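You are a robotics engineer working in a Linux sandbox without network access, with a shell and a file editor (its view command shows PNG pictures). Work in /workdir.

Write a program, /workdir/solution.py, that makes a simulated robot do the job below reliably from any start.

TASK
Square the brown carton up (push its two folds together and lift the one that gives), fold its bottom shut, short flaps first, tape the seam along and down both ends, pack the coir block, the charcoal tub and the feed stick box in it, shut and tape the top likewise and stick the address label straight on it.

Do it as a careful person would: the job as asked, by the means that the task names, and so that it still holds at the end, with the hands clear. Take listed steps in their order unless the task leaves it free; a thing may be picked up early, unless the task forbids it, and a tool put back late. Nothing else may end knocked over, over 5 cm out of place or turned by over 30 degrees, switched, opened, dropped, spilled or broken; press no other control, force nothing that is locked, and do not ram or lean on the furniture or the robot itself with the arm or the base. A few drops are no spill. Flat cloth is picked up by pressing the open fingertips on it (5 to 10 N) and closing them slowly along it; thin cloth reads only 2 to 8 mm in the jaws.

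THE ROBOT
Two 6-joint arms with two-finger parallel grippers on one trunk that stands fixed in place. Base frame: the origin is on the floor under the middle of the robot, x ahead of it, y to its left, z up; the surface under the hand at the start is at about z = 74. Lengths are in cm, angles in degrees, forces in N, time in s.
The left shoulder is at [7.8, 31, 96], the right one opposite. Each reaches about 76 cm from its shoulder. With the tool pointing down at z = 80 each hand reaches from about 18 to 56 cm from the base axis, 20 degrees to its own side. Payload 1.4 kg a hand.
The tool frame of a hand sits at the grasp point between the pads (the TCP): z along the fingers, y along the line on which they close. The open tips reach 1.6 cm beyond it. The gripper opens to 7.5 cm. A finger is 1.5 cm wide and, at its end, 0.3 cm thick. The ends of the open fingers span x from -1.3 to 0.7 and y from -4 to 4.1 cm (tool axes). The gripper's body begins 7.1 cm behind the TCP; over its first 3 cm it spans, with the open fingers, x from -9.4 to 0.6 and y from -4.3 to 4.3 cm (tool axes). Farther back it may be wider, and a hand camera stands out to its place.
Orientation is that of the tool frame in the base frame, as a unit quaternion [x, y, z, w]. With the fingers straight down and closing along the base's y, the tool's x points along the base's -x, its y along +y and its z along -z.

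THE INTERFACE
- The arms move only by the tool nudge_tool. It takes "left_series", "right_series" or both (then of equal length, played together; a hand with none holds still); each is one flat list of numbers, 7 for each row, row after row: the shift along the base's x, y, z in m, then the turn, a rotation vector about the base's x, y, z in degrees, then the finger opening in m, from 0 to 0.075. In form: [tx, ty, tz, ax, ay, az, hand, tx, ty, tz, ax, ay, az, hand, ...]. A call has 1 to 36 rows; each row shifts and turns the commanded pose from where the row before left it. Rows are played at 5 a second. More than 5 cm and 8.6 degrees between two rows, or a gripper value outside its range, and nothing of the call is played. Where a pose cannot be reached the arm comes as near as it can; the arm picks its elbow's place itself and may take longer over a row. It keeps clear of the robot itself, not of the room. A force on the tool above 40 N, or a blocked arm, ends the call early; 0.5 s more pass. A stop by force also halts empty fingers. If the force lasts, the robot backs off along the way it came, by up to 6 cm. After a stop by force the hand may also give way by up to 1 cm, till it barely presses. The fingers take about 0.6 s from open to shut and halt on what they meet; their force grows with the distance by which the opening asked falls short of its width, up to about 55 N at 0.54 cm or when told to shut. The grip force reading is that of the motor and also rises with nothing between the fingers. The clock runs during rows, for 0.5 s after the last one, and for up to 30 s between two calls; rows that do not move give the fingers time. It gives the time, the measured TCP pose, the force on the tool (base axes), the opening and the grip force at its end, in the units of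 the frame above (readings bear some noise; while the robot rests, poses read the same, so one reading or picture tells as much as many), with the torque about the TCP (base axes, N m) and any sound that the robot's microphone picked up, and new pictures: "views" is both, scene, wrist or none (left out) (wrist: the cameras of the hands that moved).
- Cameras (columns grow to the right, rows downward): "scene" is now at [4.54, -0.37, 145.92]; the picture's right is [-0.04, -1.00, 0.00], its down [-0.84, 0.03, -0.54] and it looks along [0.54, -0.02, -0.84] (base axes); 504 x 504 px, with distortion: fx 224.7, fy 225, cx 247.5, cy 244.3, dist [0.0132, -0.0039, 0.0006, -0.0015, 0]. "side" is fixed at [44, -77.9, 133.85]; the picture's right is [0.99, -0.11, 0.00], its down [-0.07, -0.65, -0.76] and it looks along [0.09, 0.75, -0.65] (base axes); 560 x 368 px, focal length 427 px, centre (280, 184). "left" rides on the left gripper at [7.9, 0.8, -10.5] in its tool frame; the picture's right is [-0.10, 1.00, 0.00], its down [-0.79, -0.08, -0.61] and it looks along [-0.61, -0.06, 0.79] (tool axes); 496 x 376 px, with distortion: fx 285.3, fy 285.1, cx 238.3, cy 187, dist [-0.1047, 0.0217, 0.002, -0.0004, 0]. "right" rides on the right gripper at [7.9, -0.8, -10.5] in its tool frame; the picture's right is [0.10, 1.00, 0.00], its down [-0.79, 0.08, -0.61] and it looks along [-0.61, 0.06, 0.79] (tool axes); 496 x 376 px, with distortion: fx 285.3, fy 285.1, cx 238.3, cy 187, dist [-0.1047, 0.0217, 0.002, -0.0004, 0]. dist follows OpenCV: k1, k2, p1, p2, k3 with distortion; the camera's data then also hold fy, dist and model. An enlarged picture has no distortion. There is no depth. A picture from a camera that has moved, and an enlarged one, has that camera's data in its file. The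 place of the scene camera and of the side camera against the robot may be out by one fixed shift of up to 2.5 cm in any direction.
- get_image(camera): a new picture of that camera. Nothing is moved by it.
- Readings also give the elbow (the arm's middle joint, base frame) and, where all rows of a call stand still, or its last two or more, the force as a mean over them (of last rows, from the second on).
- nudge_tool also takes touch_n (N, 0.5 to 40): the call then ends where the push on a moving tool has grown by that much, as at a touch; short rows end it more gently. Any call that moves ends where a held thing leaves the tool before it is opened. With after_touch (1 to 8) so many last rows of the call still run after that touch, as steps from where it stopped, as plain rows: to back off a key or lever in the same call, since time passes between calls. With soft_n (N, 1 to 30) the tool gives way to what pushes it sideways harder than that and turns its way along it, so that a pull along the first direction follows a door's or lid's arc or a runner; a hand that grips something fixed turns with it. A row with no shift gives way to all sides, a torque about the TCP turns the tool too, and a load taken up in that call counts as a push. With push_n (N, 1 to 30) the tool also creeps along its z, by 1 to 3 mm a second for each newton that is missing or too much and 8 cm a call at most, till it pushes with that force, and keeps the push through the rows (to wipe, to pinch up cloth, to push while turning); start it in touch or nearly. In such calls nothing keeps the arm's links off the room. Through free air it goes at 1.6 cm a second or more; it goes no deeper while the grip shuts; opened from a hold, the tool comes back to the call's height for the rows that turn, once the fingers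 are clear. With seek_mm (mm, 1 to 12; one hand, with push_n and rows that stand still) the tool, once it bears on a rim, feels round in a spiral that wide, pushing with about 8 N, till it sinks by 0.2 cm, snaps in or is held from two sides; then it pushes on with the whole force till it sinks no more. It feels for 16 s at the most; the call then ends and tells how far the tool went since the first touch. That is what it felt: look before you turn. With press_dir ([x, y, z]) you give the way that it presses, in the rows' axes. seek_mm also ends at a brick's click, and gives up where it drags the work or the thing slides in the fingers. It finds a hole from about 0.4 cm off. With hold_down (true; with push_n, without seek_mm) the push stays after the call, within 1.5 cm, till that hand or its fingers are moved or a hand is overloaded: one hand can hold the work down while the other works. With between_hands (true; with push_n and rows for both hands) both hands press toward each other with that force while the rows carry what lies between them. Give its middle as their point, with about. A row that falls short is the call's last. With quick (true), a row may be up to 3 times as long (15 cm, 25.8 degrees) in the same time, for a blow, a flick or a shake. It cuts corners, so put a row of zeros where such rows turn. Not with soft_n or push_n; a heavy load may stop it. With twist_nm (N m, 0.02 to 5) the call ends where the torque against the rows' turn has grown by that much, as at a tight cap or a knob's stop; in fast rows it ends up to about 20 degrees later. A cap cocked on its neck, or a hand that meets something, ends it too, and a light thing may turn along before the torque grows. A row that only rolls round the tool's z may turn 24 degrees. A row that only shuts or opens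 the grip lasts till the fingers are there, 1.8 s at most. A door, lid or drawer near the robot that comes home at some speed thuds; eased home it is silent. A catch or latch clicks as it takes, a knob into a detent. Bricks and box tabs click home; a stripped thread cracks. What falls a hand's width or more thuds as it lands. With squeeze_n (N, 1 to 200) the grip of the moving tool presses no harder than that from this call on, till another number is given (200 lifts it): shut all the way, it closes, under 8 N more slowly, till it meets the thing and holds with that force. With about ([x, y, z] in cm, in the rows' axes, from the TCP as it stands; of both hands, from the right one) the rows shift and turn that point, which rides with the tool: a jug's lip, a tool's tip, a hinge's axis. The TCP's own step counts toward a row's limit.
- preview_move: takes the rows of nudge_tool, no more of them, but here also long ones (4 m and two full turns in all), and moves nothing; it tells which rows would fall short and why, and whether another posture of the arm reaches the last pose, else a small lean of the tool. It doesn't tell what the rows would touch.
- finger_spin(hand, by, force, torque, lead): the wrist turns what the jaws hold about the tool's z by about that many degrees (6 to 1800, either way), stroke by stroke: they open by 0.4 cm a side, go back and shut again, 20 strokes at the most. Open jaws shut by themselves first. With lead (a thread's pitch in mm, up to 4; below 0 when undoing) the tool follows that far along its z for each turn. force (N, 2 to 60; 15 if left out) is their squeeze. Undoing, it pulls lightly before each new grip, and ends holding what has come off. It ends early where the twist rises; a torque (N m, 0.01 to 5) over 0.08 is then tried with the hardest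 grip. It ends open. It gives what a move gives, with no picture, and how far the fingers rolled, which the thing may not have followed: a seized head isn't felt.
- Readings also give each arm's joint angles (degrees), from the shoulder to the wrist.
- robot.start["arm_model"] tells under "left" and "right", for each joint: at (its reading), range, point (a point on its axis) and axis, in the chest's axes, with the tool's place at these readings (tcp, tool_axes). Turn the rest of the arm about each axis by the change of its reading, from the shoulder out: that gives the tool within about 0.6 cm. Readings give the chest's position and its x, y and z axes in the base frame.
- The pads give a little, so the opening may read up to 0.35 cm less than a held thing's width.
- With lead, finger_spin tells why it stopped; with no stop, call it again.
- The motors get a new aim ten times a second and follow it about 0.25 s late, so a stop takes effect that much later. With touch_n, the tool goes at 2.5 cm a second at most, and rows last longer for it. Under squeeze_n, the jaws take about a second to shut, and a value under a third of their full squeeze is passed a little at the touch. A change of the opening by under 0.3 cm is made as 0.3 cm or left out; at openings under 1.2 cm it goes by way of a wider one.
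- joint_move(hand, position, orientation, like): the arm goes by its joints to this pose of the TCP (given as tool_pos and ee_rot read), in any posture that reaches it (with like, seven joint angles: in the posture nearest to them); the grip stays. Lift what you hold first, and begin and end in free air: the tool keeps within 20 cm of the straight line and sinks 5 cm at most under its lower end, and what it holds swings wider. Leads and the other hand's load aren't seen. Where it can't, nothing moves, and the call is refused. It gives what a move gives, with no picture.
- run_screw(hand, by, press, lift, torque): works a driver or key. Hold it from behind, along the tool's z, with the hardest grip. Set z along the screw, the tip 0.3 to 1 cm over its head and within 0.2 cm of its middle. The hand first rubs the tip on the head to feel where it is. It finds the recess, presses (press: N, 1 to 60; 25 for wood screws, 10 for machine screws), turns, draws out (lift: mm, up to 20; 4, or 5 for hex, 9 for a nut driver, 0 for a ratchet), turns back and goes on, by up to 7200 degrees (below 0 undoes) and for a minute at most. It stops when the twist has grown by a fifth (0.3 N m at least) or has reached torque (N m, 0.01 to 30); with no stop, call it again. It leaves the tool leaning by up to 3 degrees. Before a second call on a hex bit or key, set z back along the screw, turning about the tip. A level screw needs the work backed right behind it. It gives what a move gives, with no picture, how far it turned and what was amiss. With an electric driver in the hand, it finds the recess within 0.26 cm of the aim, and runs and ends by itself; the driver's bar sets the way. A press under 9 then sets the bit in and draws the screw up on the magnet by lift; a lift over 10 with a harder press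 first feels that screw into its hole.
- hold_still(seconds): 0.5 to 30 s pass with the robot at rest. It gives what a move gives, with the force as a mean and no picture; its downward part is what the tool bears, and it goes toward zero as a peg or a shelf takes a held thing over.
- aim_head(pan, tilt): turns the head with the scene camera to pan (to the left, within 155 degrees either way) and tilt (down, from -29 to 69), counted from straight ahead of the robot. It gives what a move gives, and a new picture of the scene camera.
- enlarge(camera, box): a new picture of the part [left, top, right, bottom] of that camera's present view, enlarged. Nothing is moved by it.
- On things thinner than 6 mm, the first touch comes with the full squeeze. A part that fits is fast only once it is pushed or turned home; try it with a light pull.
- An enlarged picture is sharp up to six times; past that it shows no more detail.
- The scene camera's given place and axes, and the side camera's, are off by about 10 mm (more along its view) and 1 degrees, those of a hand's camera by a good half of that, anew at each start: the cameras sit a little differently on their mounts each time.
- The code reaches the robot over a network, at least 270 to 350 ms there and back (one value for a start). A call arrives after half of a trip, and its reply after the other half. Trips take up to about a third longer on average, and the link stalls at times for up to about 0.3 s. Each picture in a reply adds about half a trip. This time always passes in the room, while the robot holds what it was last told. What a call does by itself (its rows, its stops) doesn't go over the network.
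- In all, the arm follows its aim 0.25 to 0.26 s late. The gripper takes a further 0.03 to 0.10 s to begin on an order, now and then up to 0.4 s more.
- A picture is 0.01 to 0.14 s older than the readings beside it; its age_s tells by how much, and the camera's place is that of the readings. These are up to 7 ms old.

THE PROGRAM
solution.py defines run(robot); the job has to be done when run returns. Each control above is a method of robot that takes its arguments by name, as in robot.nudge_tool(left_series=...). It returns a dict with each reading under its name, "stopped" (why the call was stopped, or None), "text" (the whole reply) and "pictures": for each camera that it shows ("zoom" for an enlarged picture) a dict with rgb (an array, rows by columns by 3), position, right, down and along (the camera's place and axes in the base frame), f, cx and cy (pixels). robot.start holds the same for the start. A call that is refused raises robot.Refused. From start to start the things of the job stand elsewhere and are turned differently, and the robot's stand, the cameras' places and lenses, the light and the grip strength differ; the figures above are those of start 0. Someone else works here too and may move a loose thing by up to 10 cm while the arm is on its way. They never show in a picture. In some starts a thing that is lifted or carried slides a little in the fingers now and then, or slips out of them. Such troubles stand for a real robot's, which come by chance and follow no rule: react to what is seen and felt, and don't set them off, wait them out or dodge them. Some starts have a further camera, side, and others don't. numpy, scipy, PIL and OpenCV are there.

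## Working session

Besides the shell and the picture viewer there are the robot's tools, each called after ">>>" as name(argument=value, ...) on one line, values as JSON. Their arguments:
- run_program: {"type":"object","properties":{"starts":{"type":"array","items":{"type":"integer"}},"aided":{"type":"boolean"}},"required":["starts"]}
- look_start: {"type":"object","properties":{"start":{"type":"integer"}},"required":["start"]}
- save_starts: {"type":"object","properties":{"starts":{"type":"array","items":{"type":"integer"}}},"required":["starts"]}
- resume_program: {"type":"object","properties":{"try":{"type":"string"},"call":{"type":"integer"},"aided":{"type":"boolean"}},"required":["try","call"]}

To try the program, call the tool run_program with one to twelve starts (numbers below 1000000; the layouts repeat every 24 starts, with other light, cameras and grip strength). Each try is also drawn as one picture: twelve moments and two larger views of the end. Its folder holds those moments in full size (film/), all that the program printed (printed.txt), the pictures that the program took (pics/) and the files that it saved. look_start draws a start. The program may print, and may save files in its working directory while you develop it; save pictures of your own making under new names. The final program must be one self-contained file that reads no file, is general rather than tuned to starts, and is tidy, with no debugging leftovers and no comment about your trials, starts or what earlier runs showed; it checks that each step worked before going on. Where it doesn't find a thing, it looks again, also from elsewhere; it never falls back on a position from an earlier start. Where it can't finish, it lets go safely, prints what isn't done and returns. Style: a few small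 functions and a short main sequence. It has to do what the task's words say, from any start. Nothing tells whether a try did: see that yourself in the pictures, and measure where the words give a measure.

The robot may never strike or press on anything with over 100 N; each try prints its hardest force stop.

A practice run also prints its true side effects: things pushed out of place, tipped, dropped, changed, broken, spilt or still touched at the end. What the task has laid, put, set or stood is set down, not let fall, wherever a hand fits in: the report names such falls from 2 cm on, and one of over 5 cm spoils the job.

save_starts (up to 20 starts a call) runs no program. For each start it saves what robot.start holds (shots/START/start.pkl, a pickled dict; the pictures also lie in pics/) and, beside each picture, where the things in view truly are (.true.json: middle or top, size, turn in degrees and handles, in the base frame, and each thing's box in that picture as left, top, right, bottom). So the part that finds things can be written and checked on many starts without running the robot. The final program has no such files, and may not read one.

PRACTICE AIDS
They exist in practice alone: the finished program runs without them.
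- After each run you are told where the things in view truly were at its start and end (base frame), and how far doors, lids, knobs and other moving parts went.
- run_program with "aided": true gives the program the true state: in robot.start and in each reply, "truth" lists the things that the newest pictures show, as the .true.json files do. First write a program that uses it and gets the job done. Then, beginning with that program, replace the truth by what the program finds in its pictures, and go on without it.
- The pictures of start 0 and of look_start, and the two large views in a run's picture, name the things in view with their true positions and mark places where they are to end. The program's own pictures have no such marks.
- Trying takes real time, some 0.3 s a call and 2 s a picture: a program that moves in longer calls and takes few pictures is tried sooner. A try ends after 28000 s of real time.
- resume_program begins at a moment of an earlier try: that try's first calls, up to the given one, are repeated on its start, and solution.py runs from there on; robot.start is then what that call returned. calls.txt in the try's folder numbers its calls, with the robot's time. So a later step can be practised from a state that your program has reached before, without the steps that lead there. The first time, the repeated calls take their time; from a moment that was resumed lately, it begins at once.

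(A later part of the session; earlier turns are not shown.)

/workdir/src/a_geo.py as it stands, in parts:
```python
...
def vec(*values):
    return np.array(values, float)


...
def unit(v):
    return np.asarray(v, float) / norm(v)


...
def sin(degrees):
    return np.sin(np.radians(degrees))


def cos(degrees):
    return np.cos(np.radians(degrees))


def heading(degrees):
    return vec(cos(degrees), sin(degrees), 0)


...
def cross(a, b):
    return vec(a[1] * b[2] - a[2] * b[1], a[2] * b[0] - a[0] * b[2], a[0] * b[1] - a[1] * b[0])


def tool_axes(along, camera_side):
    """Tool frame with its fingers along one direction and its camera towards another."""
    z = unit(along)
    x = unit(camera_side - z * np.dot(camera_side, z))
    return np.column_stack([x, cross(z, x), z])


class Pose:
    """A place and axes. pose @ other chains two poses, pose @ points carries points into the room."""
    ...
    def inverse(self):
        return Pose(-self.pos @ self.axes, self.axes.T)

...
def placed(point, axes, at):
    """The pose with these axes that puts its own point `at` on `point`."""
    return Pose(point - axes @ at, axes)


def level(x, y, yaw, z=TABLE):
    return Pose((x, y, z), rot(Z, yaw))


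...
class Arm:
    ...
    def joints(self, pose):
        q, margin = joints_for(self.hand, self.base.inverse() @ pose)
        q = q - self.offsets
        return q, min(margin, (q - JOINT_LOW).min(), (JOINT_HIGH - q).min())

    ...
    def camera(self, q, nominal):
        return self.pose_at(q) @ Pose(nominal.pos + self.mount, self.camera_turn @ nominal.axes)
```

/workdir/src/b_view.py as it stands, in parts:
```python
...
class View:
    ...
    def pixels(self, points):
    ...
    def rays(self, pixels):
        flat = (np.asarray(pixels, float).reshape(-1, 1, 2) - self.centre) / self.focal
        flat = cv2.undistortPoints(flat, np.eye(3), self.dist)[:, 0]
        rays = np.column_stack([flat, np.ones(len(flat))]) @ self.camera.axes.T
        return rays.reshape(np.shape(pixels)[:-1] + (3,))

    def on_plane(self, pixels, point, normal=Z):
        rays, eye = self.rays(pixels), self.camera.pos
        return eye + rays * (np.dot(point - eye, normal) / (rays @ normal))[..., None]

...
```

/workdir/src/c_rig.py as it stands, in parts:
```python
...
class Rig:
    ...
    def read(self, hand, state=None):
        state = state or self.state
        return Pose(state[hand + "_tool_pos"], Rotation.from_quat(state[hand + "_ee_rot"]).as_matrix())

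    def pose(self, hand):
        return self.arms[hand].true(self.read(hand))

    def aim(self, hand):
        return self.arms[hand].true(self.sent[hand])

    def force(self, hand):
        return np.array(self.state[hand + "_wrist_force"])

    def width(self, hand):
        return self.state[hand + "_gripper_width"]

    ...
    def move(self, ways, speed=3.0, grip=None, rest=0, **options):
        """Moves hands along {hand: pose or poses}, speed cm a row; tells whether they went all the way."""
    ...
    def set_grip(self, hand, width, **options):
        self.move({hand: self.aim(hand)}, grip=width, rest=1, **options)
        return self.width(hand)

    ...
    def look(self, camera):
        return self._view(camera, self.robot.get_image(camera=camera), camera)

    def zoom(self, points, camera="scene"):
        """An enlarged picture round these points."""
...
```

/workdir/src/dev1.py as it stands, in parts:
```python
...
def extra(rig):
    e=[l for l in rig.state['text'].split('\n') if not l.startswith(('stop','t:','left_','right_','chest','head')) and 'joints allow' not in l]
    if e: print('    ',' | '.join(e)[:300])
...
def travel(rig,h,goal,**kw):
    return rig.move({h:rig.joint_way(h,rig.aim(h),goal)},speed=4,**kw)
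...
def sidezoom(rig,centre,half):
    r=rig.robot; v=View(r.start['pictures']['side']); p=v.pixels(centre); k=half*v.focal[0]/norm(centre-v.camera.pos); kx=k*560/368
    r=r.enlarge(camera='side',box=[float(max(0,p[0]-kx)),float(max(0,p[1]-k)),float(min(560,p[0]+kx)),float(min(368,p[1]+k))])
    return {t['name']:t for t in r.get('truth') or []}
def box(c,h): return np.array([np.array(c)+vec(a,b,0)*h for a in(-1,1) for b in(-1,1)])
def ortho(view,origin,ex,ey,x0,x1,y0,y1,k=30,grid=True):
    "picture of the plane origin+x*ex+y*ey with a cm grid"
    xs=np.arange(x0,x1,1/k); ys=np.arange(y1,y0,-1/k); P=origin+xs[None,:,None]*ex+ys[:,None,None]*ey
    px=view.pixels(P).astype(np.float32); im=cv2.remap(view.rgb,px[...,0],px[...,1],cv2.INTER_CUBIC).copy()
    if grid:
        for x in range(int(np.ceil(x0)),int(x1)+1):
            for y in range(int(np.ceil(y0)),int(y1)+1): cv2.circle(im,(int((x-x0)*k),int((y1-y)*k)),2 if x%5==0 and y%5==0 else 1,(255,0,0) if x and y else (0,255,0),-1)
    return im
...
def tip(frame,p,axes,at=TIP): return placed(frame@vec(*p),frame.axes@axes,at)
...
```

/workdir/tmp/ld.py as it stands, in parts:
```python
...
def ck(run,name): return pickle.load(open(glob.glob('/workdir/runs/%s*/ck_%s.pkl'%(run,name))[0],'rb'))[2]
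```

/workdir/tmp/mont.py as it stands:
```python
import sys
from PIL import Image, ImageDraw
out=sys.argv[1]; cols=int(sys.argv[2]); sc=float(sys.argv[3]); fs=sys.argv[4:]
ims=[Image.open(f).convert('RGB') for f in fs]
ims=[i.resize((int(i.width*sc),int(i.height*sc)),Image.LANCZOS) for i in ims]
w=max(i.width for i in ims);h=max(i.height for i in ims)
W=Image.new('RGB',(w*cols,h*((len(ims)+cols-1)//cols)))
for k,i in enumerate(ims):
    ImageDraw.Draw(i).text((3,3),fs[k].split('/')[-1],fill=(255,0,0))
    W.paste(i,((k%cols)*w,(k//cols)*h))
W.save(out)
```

```bash
cd /workdir && cat src/dev1.py src/harness.py tmp/e.py m tmp/ld.py tmp/last.sh
```

```text
np.set_printoptions(precision=2, suppress=True, linewidth=160)
def T(rig, cam='scene'):
    r=rig.robot.get_image(camera=cam); return {t['name']:t for t in r.get('truth') or []}
def angles(T):
    s=[]
    for n,t in T.items():
        if 'now' in t:
            w=n.split()[2:]; s.append('%s%s=%.0f'%('K' if w[0]=='back' else w[0][0].upper(),w[1][0],t['now']))
    return ' '.join(sorted(s,key=lambda a:a[1]+a[0]))
def flat_truth(T):
    b=T['brown carton back wall']; yaw=bearing(-np.array(b['axis'])); c=np.array(b['centre'])+15*heading(yaw+90); return level(c[0],c[1],yaw)
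def show(rig,tag,*hands):
    for h in hands or SIDE:
        p=rig.pose(h); a=rig.aim(h)
        print(tag,h[0],'t%.0f'%rig.state['t'],'pos',p.pos,'lag',p.pos-a.pos,rotvec(p.axes@a.axes.T).round(1),'F',rig.force(h),'w',rig.width(h),(rig.state['stopped'] or '')[:60])
def extra(rig):
    e=[l for l in rig.state['text'].split('\n') if not l.startswith(('stop','t:','left_','right_','chest','head')) and 'joints allow' not in l]
    if e: print('    ',' | '.join(e)[:300])
def save(name,view,*sets):
    im=view.rgb.copy()
    for pts,col in zip(sets,((255,0,0),(0,255,0),(0,0,255))):
        for p in view.pixels(np.reshape(pts,(-1,3))): cv2.circle(im,tuple(int(round(a)) for a in p),1,col,-1)
    cv2.imwrite(name+'.png',im[...,::-1])
PARK={h:Pose((24,42*SIDE[h],99),DOWN) for h in SIDE}
def travel(rig,h,goal,**kw):
    return rig.move({h:rig.joint_way(h,rig.aim(h),goal)},speed=4,**kw)
class Job:
    def __init__(s,robot): s.rig=Rig(robot)
def cal(job):
    rig=job.rig; carton=flat_truth({t['name']:t for t in rig.robot.start['truth']})
    S=Survey(rig,carton)
    rig.move({h:PARK[h] for h in SIDE},speed=4)
    S.add(rig.zoom(carton@(FLAT_CORNERS*1.25)),45)
    for h in ('right','left'):
        views=[]
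        for k,pose in enumerate(survey_poses(rig,h,S.carton@FLAT_MIDDLE,7)):
            travel(rig,h,pose,rest=2); v=rig.look(h); views.append(v)
            if k in(0,3,6): find_mount(rig.arms[h],views); rig.locate(v)
            if not S.add(v,66 if k<2 else 36): print('skip',h,k)
        travel(rig,h,PARK[h])
    job.flat=S.carton; job.T=T(rig)
KP=vec(80,80,80,13,13,13)
def loaded(h,pose,F,at=None):
    "command that makes the tool at pose push with F (N) at point at"
    q=joints_for(h,pose)[0]; at=pose@TIP if at is None else at; loc=pose.inverse()@at
    J=np.array([(tool_pose(h,q+e*.01)@loc-at)/.01 for e in np.eye(6)])
    return tool_pose(h,q+np.degrees(J@F/100*57.3/KP))
def sidezoom(rig,centre,half):
    r=rig.robot; v=View(r.start['pictures']['side']); p=v.pixels(centre); k=half*v.focal[0]/norm(centre-v.camera.pos); kx=k*560/368
    r=r.enlarge(camera='side',box=[float(max(0,p[0]-kx)),float(max(0,p[1]-k)),float(min(560,p[0]+kx)),float(min(368,p[1]+k))])
    return {t['name']:t for t in r.get('truth') or []}
def box(c,h): return np.array([np.array(c)+vec(a,b,0)*h for a in(-1,1) for b in(-1,1)])
def ortho(view,origin,ex,ey,x0,x1,y0,y1,k=30,grid=True):
    "picture of the plane origin+x*ex+y*ey with a cm grid"
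    xs=np.arange(x0,x1,1/k); ys=np.arange(y1,y0,-1/k); P=origin+xs[None,:,None]*ex+ys[:,None,None]*ey
    px=view.pixels(P).astype(np.float32); im=cv2.remap(view.rgb,px[...,0],px[...,1],cv2.INTER_CUBIC).copy()
    if grid:
        for x in range(int(np.ceil(x0)),int(x1)+1):
            for y in range(int(np.ceil(y0)),int(y1)+1): cv2.circle(im,(int((x-x0)*k),int((y1-y)*k)),2 if x%5==0 and y%5==0 else 1,(255,0,0) if x and y else (0,255,0),-1)
    return im
def keep(name,obj):
    import pickle; pickle.dump(obj,open(name+'.pkl','wb'))
def tip(frame,p,axes,at=TIP): return placed(frame@vec(*p),frame.axes@axes,at)
def tipof(rig,h,frame,at=TIP): return frame.inverse()@(rig.pose(h)@at)
def st(rig,tag,frame,*hands):
    for h in hands or SIDE:
        print(tag,h[0],'tip',tipof(rig,h,frame),'cmd',frame.inverse()@(rig.aim(h)@TIP),'F',(rig.force(h)@frame.axes).round(0),(rig.state['stopped'] or '')[:40])
def zs(rig,c,h=20,tag=''):
    px=View(rig.robot.start['pictures']['scene']); v=rig.zoom(box(c,h)); t={t['name']:t for t in rig.robot.log[-1][3].get('truth') or []}
    print('  ',tag,angles(t),*['%s y%s t%s'%(x['centre'],x['yaw'],x['tilt']) for n,x in t.items() if n=='brown carton']); return t
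_move=Rig.move
def _dbg(s,ways,**k):
    ok=_move(s,ways,**k)
    if not ok and not k.get('touch_n'): print('  !! call',s.robot.n,[l[:230] for l in s.state['text'].split('\n') if 'reach' in l or l.startswith('stop')],[s.state[h+'_joint angles'] for h in ways])
    return ok
Rig.move=_dbg

import pickle as _pk, traceback as _tb, sys as _sys, types as _ty, time
class _Count:
    def __init__(s,robot,n,start): s._r=robot; s.n=n; s.start=start; s.Refused=robot.Refused; s.log=[]
    def __getattr__(s,name):
        def call(**kw):
            s.n+=1; r=getattr(s._r,name)(**kw); s.log.append((s.n,name,kw,r)); return r
        return call
def _reg():
    m=_ty.ModuleType('sol'); _sys.modules['sol']=m
    for k,v in list(globals().items()):
        if isinstance(v,type) and v.__module__ in(__name__,'builtins','sol') and k[0].isupper() and k!='Rotation':
            try: v.__module__='sol'; setattr(m,k,v)
            except TypeError: pass
def run(robot):
    _reg()
    if _RESUME:
        n,start,job=_pk.load(open(_RESUME,'rb')); r=_Count(robot,n,start); job.rig.robot=r; job.rig.state=robot.start if 'left_tool_pos' in robot.start else job.rig.state
    else:
        r=_Count(robot,0,robot.start); job=Job(r)
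    try:
        for step in PLAN:
            step(job); job.rig.robot=None
            _pk.dump((r.n,r.start,job),open('ck_%s.pkl'%step.__name__,'wb')); job.rig.robot=r
            print('-- %s done, call %d, t %.0f'%(step.__name__,r.n,job.rig.state['t']))
    except Exception:
        print(_tb.format_exc()[-900:])
    if _LOG: _pk.dump(r.log,open('log.pkl','wb'))
    if _AWAY: robot.aim_head(pan=120,tilt=0)
def gunlook(job):
    rig=job.rig
    G=level(46.9,-49,5); V=[]; a=rig.arms['right']
    for eye,tg,fs in(((0,0,30),(0,0,0),X),((11,0,24),(11,0,0),X),((-9,-2,26),(-9,-2,0),X),((6,18,16),(11,0,3),Z),((0,-18,18),(11,0,3),Z),((-8,18,16),(-6,0,3),Z),((13,14,14),(12,0,3),Z)):
        p=looking_pose('right',G@vec(*eye),G@vec(*tg),fs); 
        if a.joints(p)[1]<0 or lowest(p)<80.5: print('no',eye,a.joints(p),lowest(p)); continue
        travel(rig,'right',p+Z*4,grip=7.5); rig.move({'right':p},rest=2); V.append(rig.look('right')); V.append(rig.zoom(G@box(tg,4)+Z*(3-tg[2]),'right')); rig.move({'right':p+Z*4})
    keep('gun',(G,V))
#!/usr/bin/env python3
"""m step1,step2,.. [RUN CKPT] [+log] [+stay] : builds solution.py = src/[a-y]_*.py + dev1 + tmp/e.py + harness"""
import sys,glob,os,pickle,pickletools
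os.chdir('/workdir'); fl=[x for x in sys.argv[1:] if x[0]=='+']; a=[x for x in sys.argv[1:] if x[0]!='+']
src=''.join(open(f).read() for f in sorted(glob.glob('src/[a-y]_*.py'))+['src/dev1.py','tmp/e.py'])
res=None
if len(a)>1:
    runs=[r for r in sorted(glob.glob('/workdir/runs/*'+('' if a[1]=='last' else a[1]+'*'))) if os.path.exists(r+'/ck_%s.pkl'%a[2])]
    res=runs[-1]+'/ck_%s.pkl'%a[2]
    n=next(arg for op,arg,_ in pickletools.genops(open(res,'rb')) if op.name.startswith('BININT'))
    print('resume',os.path.basename(runs[-1]),'call',n)
open('solution.py','w').write(src+'\nPLAN=[%s]\n_RESUME=%r\n_LOG=%r\n_AWAY=%r\n'%(a[0],res,'+log' in fl,'+away' in fl)+open('src/harness.py').read())
compile(open('solution.py').read(),'solution.py','exec')
import glob,sys,types,pickle
__name__='sol'
exec(''.join(open(f).read() for f in sorted(glob.glob('/workdir/src/[a-y]_*.py'))+['/workdir/src/dev1.py']))
m=types.ModuleType('sol'); m.__dict__.update(globals()); sys.modules['sol']=m
def ck(run,name): return pickle.load(open(glob.glob('/workdir/runs/%s*/ck_%s.pkl'%(run,name))[0],'rb'))[2]
#!/bin/bash
# usage: last.sh cols scale [n last pics]
R=$(ls -d /workdir/runs/* | tail -1); cd $R/pics
python3 /workdir/tmp/mont.py /workdir/tmp/a.png $1 $2 $(ls *.png | grep -v ^000 | grep -E "${4:-zoom}" | tail -${3:-12})
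echo $R; tail -1 $R/calls.txt
```

```bash
cd /workdir/runs/023_start0/pics && python3 /workdir/tmp/mont.py /workdir/tmp/a.png 2 1.5 056_right.png 057_zoom.png 062_right.png 063_zoom.png; python3 -c "
from PIL import Image
print(Image.open('/workdir/tmp/a.png').size)"
```

```text
(1488, 1128)
```

View /workdir/tmp/a.png

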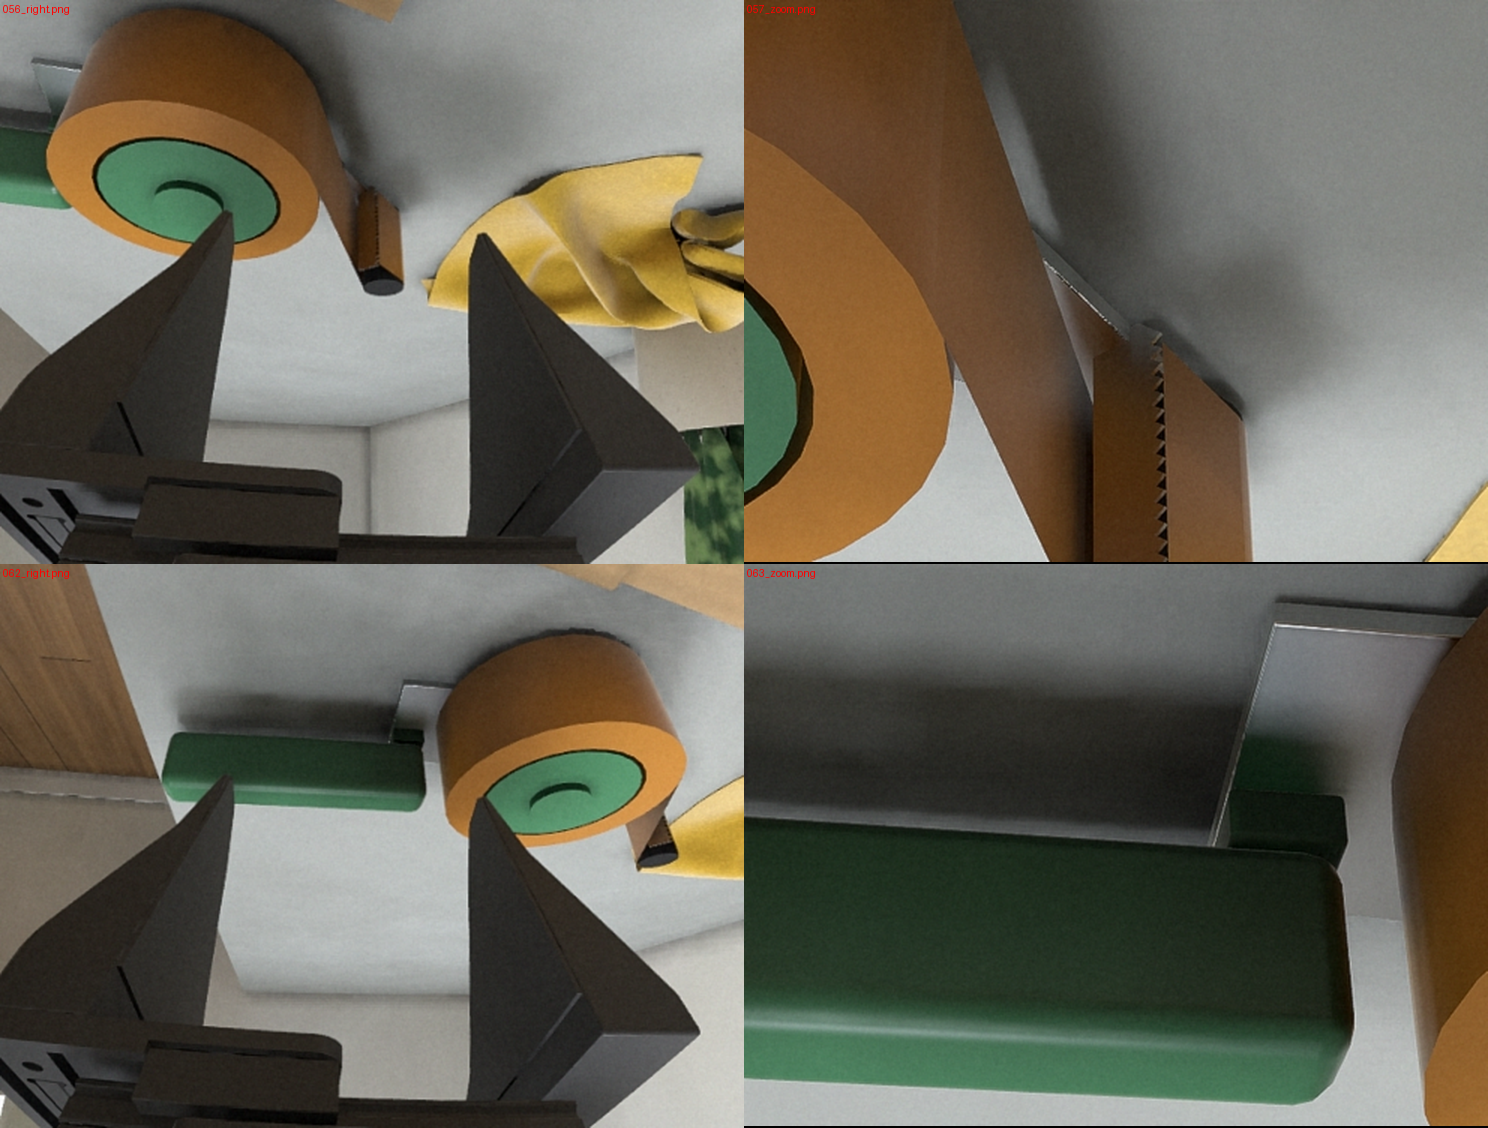

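View /workdir/start0/pics/000_scene.png

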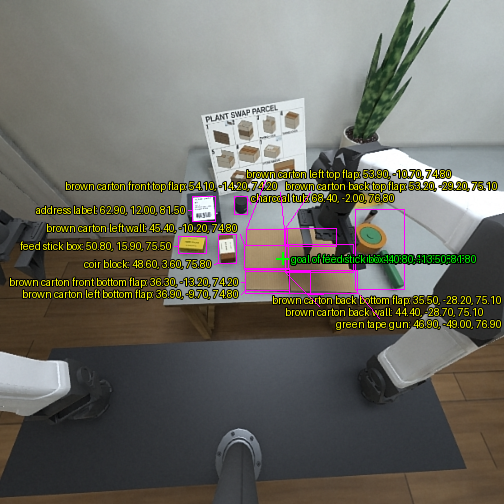

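```bash
cd /workdir && cat > tmp/t.py <<'E'
exec(open('/workdir/tmp/ld.py').read())
G,V=pickle.load(open('/workdir/runs/023_start0/gun.pkl','rb'))
Gi=G.inverse()
def P(k,px,z):
    v=V[k]; return Gi@v.on_plane(vec(*px),vec(0,0,74+z))
def tri(a,pa,b,pb):
    A=[];B=[]
    for k,p in((a,pa),(b,pb)):
        r=unit(V[k].rays(vec(*p))); M=np.eye(3)-np.outer(r,r); A.append(M);B.append(M@V[k].camera.pos)
    x=np.linalg.lstsq(np.vstack(A),np.concatenate(B),rcond=None)[0]; return Gi@x, [(V[k].pixels(x)-p).round(1) for k,p in((a,pa),(b,pb))]
s=1/1.5
def w(x,y): return (x%744*s,y%564*s)
print('hub',tri(0,w(189,197),2,w(560,799)))
print('plate corner',tri(0,w(33,60),2,w(403,684)))
print('roller top',tri(0,w(381,281),2,w(656,855)))
ims=[ortho(V[k],G.pos+Z*z,G.axes[:,0],G.axes[:,1],-17,17,-9,9,k=40) for k,z in((0,5.6),(2,4.3))]
cv2.imwrite('tmp/a.png',np.vstack(ims)[...,::-1])
E
python3 tmp/t.py; grep -h -A14 '"green tape gun"' shots/0/*/*scene.true.json shots/0/*scene.true.json 2>/dev/null | tr -d ' \n' | head -c 900; ls shots/0 shots/0/pics
```

```text
hub (array([3.74, 1.05, 5.51]), [array([ 0. , -0.3]), array([-0. ,  0.3])])
plate corner (array([-3.8 ,  2.01,  0.14]), [array([-0. , -0.6]), array([-0.1,  0.5])])
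roller top (array([14.11, -4.88,  5.49]), [array([ 0.1, -1.2]), array([-0. ,  1.1])])
{"time_s":0.0,"things":[{"name":"coirblock","centre":[48.6,3.6,75.8],"size":[10.0,5.2,3.6],"yaw":7.0,"tilt":0,"foot_top_z":[74.0,77.6],"box":[218,234,236,263]},{"name":"browncartoninside","top":[40.8,-13.5,81.8],"size":[20.8,13.8],"yaw":-93.0},{"name":"charcoaltub","centre":[68.4,-2.0,76.8],"size":[5.2,5.2,5.6],"yaw":-6.0,"tilt":0,"foot_top_z":[74.0,79.6],"box":[234,196,247,214]},{"name":"feedstickbox","centre":[50.8,15.9,75.5],"size":[8.5,4.8,3.0],"yaw":-97.0,"tilt":0,"foot_top_z":[74.0,77.0],"box":[178,236,206,253]},{"name":"addresslabel","centre":[62.9,12.0,81.5],"size":[7.6,11.4,0.0],"yaw":-83.0,"tilt":0,"foot_top_z":[81.4,81.6],"box":[192,196,215,221]},{"name":"browncartonbackbottomflap","centre":[35.5,-28.2,75.1],"handles":[[32.3,-31.6,75.1]],"moves":"turns","axis":[-0.06,-1.0,0.0],"pivot":[39.3,-28.4,75.1],"now":0.0,"shut_open":[90.0,0.0],"box":[289,270,357,293]},{"name":"browncarshots/0:
pics
start.pkl

shots/0/pics:
000_left.json
000_left.png
000_left.true.json
000_right.json
000_right.png
000_right.true.json
000_scene.json
000_scene.png
000_scene.true.json
000_side.json
000_side.png
000_side.true.json
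```

View /workdir/tmp/a.png

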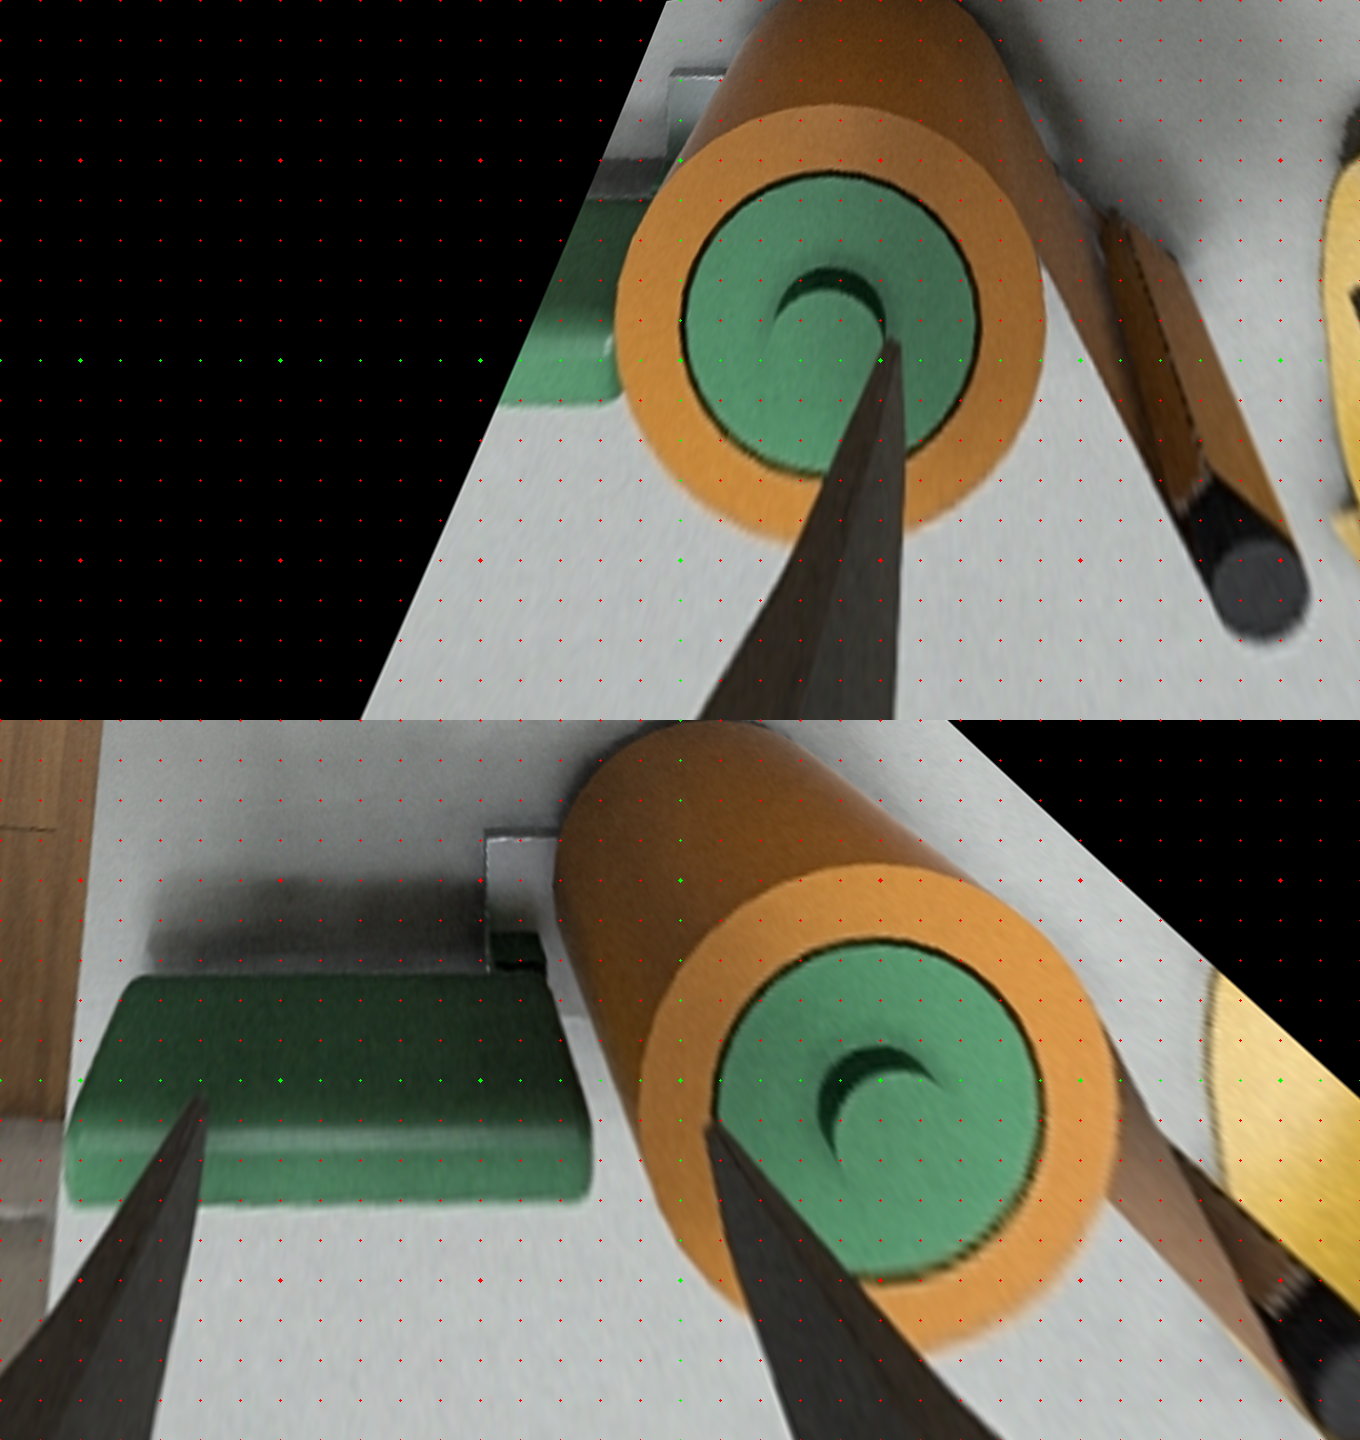

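```bash
cd /workdir
cat > tmp/t.py <<'E'
exec(open('/workdir/tmp/ld.py').read())
job=ck('021','cal'); a=job.rig.arms['right']
G=level(46.9,-49,5); ROLLER=vec(14.2,-5.1,3.0)
def grasp(t,x=-5.5): return Pose((x,-1.7,2.6),tool_axes(vec(sin(t),0,-cos(t)),-X))
def gun_at(p,d,lean):
    gx=-(Z*cos(lean)+d*sin(lean)); gy=-d*cos(lean)+Z*sin(lean)
    return placed(p,np.column_stack([gx,gy,cross(gx,gy)]),ROLLER)
for t in (0,20,30,45,55):
    print(t,a.joints(G@grasp(t)))
for z in (76.3,85.7,93):
  for t in (30,45):
    for yaw in (120,150,180,210,240):
        d=heading(yaw)
        print(z,t,yaw,[[int(a.joints(gun_at(vec(41,-15,z)+d*s,d,l)@grasp(t))[1]) for s in(-12,0,12)] for l in(-40,0,30,60)])
E
python3 tmp/t.py
```

```text
0 (array([-27.26,  51.17,  81.1 ,  46.99,   1.56, -33.87]), 33.44099815329372)
20 (array([-31.91,  38.26, 104.85,  20.01, -10.36, -36.78]), 60.888406135939704)
30 (array([-34.66,  34.35, 114.71,   6.37, -17.14, -37.22]), np.float64(59.46505210707892))
45 (array([-39.13,  32.46, 127.26, -15.94, -28.05, -35.98]), np.float64(46.91386756015223))
55 (array([-42.16,  34.6 , 133.91, -33.17, -35.49, -33.26]), np.float64(40.270764563639574))
76.3 30 120 [[-43, -60, -40], [-37, -52, -56], [-27, -42, -60], [-9, -24, -50]]
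76.3 30 150 [[-11, -13, -31], [-9, -20, -36], [-5, -16, -33], [-6, -33, -21]]
76.3 30 180 [[-65, -32, 0], [6, 27, 27], [26, 26, 10], [24, -3, -23]]
76.3 30 210 [[-94, -49, -48], [-33, -20, -6], [3, 6, 2], [13, 11, 7]]
76.3 30 240 [[-100, -61, -53], [-51, -50, -36], [-45, -32, -26], [-34, -26, -25]]
76.3 45 120 [[-20, -39, -58], [-31, -49, -55], [-32, -53, -47], [-23, -58, -29]]
76.3 45 150 [[-30, 0, -11], [-2, -13, -30], [-4, -17, -42], [3, -13, -56]]
76.3 45 180 [[-76, -33, -7], [2, 26, 26], [26, 25, 12], [15, -12, -45]]
76.3 45 210 [[-101, -55, -44], [-29, -8, 2], [28, 26, 13], [19, 21, 14]]
76.3 45 240 [[-104, -64, -48], [-45, -40, -23], [-23, -12, -14], [-5, -11, -17]]
85.7 30 120 [[-43, -60, -40], [-37, -52, -56], [-27, -42, -60], [-9, -24, -50]]
85.7 30 150 [[-17, -12, -31], [-8, -19, -36], [-5, -16, -33], [6, -2, -21]]
85.7 30 180 [[-69, -42, -15], [-14, 14, 18], [26, 26, 25], [25, 6, 6]]
85.7 30 210 [[-97, -55, -58], [-43, -48, -25], [-16, -12, -18], [8, -7, -13]]
85.7 30 240 [[-102, -64, -63], [-59, -59, -63], [-54, -52, -43], [-48, -39, -39]]
85.7 45 120 [[-20, -39, -58], [-30, -48, -55], [-31, -53, -48], [-23, -58, -29]]
85.7 45 150 [[-37, -7, -10], [-2, -13, -30], [-4, -17, -42], [3, -12, -56]]
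85.7 45 180 [[-81, -42, -24], [-15, 9, 15], [26, 26, 24], [22, 5, -41]]
85.7 45 210 [[-105, -60, -54], [-42, -39, -17], [8, 5, -8], [19, 14, -9]]
85.7 45 240 [[-108, -69, -57], [-56, -49, -49], [-40, -33, -33], [-20, -26, -32]]
93 30 120 [[-43, -60, -40], [-37, -52, -56], [-27, -42, -60], [-9, -24, -50]]
93 30 150 [[-26, -12, -31], [-8, -19, -36], [-5, -16, -33], [6, -2, -21]]
93 30 180 [[-76, -49, -30], [-21, -2, 2], [26, 26, 20], [25, 21, 12]]
93 30 210 [[-102, -61, -66], [-54, -55, -42], [-40, -28, -35], [-5, -22, -31]]
93 30 240 [[-107, -69, -69], [-69, -66, -72], [-61, -70, -61], [-70, -52, -52]]
93 45 120 [[-19, -39, -59], [-30, -48, -55], [-31, -53, -48], [-23, -57, -30]]
93 45 150 [[-46, -34, -10], [-2, -12, -30], [-4, -17, -42], [3, -12, -55]]
93 45 180 [[-89, -49, -45], [-27, -9, -1], [26, 26, 20], [26, 21, -39]]
93 45 210 [[-112, -68, -61], [-55, -46, -36], [-13, -11, -25], [19, -2, -28]]
93 45 240 [[-114, -76, -64], [-68, -55, -63], [-46, -59, -52], [-36, -41, -46]]
```

```bash
cd /workdir && cat > tmp/e.py <<'E'
G0=level(46.9,-49,5); ROLLER=vec(14.2,-5.1,3.0)
def grasp(t,x=-5.5): return Pose((x,-1.7,2.6),tool_axes(vec(sin(t),0,-cos(t)),-X))
def gun_at(p,d,lean):
    gx=-(Z*cos(lean)+d*sin(lean)); gy=-d*cos(lean)+Z*sin(lean)
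    return placed(p,np.column_stack([gx,gy,cross(gx,gy)]),ROLLER)
def gs(job,tag):
    rig=job.rig; g=rig.pose('right')@job.g.inverse(); a=rig.aim('right')@job.g.inverse()
    print(tag,'roller',g@ROLLER,'cmd',a@ROLLER,'F',rig.force('right').round(0),'T',rig.state['right_torque'],'w',rig.width('right'),(rig.state['stopped'] or '')[:50]); extra(rig)
def pick(job):
    rig=job.rig; job.g=grasp(45); p=G0@job.g
    rig.zoom(G0@box((0,0,3),17)); sidezoom(rig,G0@vec(8,-2,3),9)
    travel(rig,'right',p+Z*10); rig.move({'right':p},speed=1.5,rest=2); rig.look('right'); gs(job,'at')
    rig.set_grip('right',0); gs(job,'shut')
    rig.move({'right':p+Z*12},speed=1.5,rest=3); gs(job,'up'); rig.look('right'); print(sidezoom(rig,G0@vec(0,0,15),16).get('green tape gun'))
    job.P=job.flat@vec(9,-15,1.3+1.2); job.d=-job.flat.axes[:,0]
    travel(rig,'right',gun_at(job.P+Z*4,job.d,30)@job.g,rest=3); gs(job,'over'); rig.look('right'); print(sidezoom(rig,job.P+Z*12,16).get('green tape gun'))
    hold=tip(job.flat,(0,3,3),tool_axes(vec(0.3,-0.6,-1),-X)); travel(rig,'left',hold+Z*4,grip=0); rig.move({'left':hold+Z*-2.5},speed=.6)
def lay(job):
    rig=job.rig
    rig.move({'right':gun_at(job.P-Z*2,job.d,30)@job.g},speed=.3,touch_n=8); gs(job,'touch')
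    sidezoom(rig,job.P+Z*2,6)
    p=rig.aim('right')+Z*-.3
    for k in range(1,5):
        rig.move({'right':p+job.d*3*k},speed=.8,rest=2); gs(job,'pull%d'%k)
    sidezoom(rig,job.P+job.d*6+Z*2,12); rig.zoom(box(job.P+job.d*6,14)); rig.look('right')
E
./m pick,lay 021 cal
```

```text
resume 021_start0 call 35
```

>>> resume_program(try="021_start0", call=35, aided=true)

```text
start 0: the program ran to its end; ended at 152 s after 23 calls; force stops 0; side effects: swap carton left is still touched; swap gun is still touched; picture: runs/024_start0/film.png
truly, at the start (base frame, cm): coir block middle [48.6, 3.6, 75.8], turned 7.0 degrees; brown carton inside top [40.8, -13.5, 81.8], turned -93.0 degrees; charcoal tub middle [68.4, -2.0, 76.8], turned -6.0 degrees; feed stick box middle [50.8, 15.9, 75.5], turned -97.0 degrees; address label middle [62.9, 12.0, 81.5], turned -83.0 degrees; brown carton back bottom flap middle [35.5, -28.2, 75.1], turned to 0.0 degrees (shut 90.0, open 0.0); brown carton front bottom flap middle [36.3, -13.2, 74.2], turned to 0.0 degrees (shut 90.0, open 0.0); brown carton right bottom flap middle [35.7, -31.7, 74.4], turned to -0.0 degrees (shut 90.0, open 0.0); brown carton left bottom flap middle [36.9, -9.7, 74.8], turned to 0.0 degrees (shut 90.0, open 0.0); brown carton back wall middle [44.4, -28.7, 75.1], turned to 178.0 degrees (shut 90.0, open 0.0); brown carton right wall middle [44.1, -32.2, 74.4], turned to 2.0 degrees (shut 90.0, open 0.0); brown carton left wall middle [45.4, -10.2, 74.8], turned to 2.0 degrees (shut 90.0, open 0.0); brown carton back top flap middle [53.2, -29.2, 75.1], turned to 0.0 degrees (shut 90.0, open 0.0); brown carton front top flap middle [54.1, -14.2, 74.2], turned to 0.0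 degrees (shut 90.0, open 0.0); brown carton left top flap middle [53.9, -10.7, 74.8], turned to 0.0 degrees (shut 90.0, open 0.0); green tape gun middle [46.9, -49.0, 76.9], turned 5.0 degrees
truly, at the end (base frame, cm): brown carton middle [45.3, -13.9, 74.2], turned -93.0 degrees; coir block middle [48.6, 3.6, 75.8], turned 7.0 degrees; brown carton inside top [40.9, -13.6, 81.8], turned -93.0 degrees; charcoal tub middle [68.4, -2.0, 76.8], turned -6.0 degrees; feed stick box middle [50.8, 15.9, 75.5], turned -97.0 degrees; address label middle [62.9, 12.0, 81.5], turned -83.0 degrees; brown carton left wall middle [45.5, -10.4, 74.8], turned to 2.0 degrees (shut 90.0, open 0.0); green tape gun middle [39.0, -28.5, 91.2], turned -3.0 degrees; brown carton left bottom flap middle [37.0, -9.9, 74.8], turned to 0.0 degrees (shut 90.0, open 0.0); brown carton left top flap middle [54.0, -10.9, 74.8], turned to 0.0 degrees (shut 90.0, open 0.0); brown carton front bottom flap middle [36.4, -13.4, 74.2], turned to 0.0 degrees (shut 90.0, open 0.0); brown carton front top flap middle [54.2, -14.4, 74.2], turned to 0.0 degrees (shut 90.0, open 0.0); brown carton back wall middle [44.4, -28.9, 75.1], turned to 178.0 degrees (shut 90.0, open 0.0); brown carton back bottom flap middle [35.5, -28.3, 75.1], turned to 0.0 degrees (shut 90.0, open 0.0); brown carton right bottom flap middle [35.7, -31.9, 74.4], turned to -0.0 degrees (shut 90.0, open 0.0); brown carton back top flap middle [53.3, -29.4, 75.1], turned to 0.5 degrees (shut 90.0, open 0.0)
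truly, parts that move: brown carton back bottom flap turns from 90 (shut) to 0 (open) degrees: 0 at the start, 0 to 0 on the way, 0 at the end; brown carton front bottom flap turns from 90 (shut) to 0 (open) degrees: 0 at the start, 0 to 0 on the way, 0 at the end; brown carton right bottom flap turns from 90 (shut) to 0 (open) degrees: -0 at the start, -0 to -0 on the way, -0 at the end; brown carton left bottom flap turns from 90 (shut) to 0 (open) degrees: 0 at the start, 0 to 0 on the way, 0 at the end; brown carton back wall turns from 90 (shut) to 0 (open) degrees: 178 at the start, 178 to 178 on the way, 178 at the end; brown carton right wall turns from 90 (shut) to 0 (open) degrees: 2 at the start, 2 to 2 on the way, 2 at the end; brown carton left wall turns from 90 (shut) to 0 (open) degrees: 2 at the start, 2 to 2 on the way, 2 at the end; brown carton back top flap turns from 90 (shut) to 0 (open) degrees: 0 at the start, 0 to 0.5 on the way, 0.5 at the end
at roller [ 61.48 -53.01  77.01] cmd [ 61.49 -52.84  77.  ] F [-0.  1.  2.] T [0.0, 0.0, -0.02] w 7.5 
shut roller [ 61.5  -52.92  77.  ] cmd [ 61.49 -52.84  77.  ] F [-0.  1.  2.] T [-0.11, 0.05, 0.04] w 2.18 
up roller [ 60.49 -52.99  87.  ] cmd [ 61.49 -52.84  89.  ] F [ 1. -0. -4.] T [-0.14, 0.31, -0.01] w 2.18 
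{'name': 'green tape gun', 'centre': [45.9, -49.0, 87.6], 'size': [30.7, 12.5, 5.8], 'yaw': 4.0, 'tilt': 3, 'foot_top_z': [83.8, 91.5], 'handles': [[36.7, -51.4, 88.1]]}
over roller [ 51.97 -30.07  79.17] cmd [ 53.24 -29.06  80.5 ] F [-2.  1. -4.] T [0.04, 0.25, 0.01] w 2.18 
{'name': 'green tape gun', 'centre': [49.9, -29.9, 94.1], 'size': [30.7, 12.5, 5.8], 'yaw': -9.0, 'tilt': 87, 'foot_top_z': [77.5, 110.7], 'handles': [[44.1, -29.1, 101.6]]}
-- pick done, call 49, t 137
touch roller [ 53.68 -29.03  76.3 ] cmd [ 53.68 -29.03  76.3 ] F [ 3. -0.  1.] T [0.0, -0.04, -0.03] w 2.18 stopped in row 17 (right hand): the force on the t
pull1 roller [ 51.02 -28.78  76.28] cmd [ 50.68 -28.85  76.  ] F [ 2. -2.  1.] T [-0.05, -0.18, 0.0] w 2.18 
pull2 roller [ 48.01 -28.62  76.26] cmd [ 47.69 -28.68  76.  ] F [ 2. -0.  1.] T [-0.03, -0.18, 0.01] w 2.18 
pull3 roller [ 45.11 -28.52  76.24] cmd [ 44.69 -28.5   76.  ] F [ 2. -1.  0.] T [0.01, -0.16, 0.01] w 2.18 
pull4 roller [ 41.97 -28.36  76.23] cmd [ 41.7  -28.32  76.  ] F [ 2. -1.  2.] T [-0.05, -0.17, 0.0] w 2.18 
-- lay done, call 58, t 150
```

```bash
cd /workdir && ls runs/024_start0/pics; tmp/last.sh 3 1 12 'zoom|right'
```

```text
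052_scene.json
052_scene.png
053_zoom.json
053_zoom.png
054_zoom.json
054_zoom.png
058_right.json
058_right.png
061_right.json
061_right.png
062_zoom.json
062_zoom.png
065_right.json
065_right.png
066_zoom.json
066_zoom.png
071_zoom.json
071_zoom.png
077_zoom.json
077_zoom.png
078_zoom.json
078_zoom.png
079_right.json
079_right.png
/workdir/runs/024_start0
58 151.7 s get_image
```

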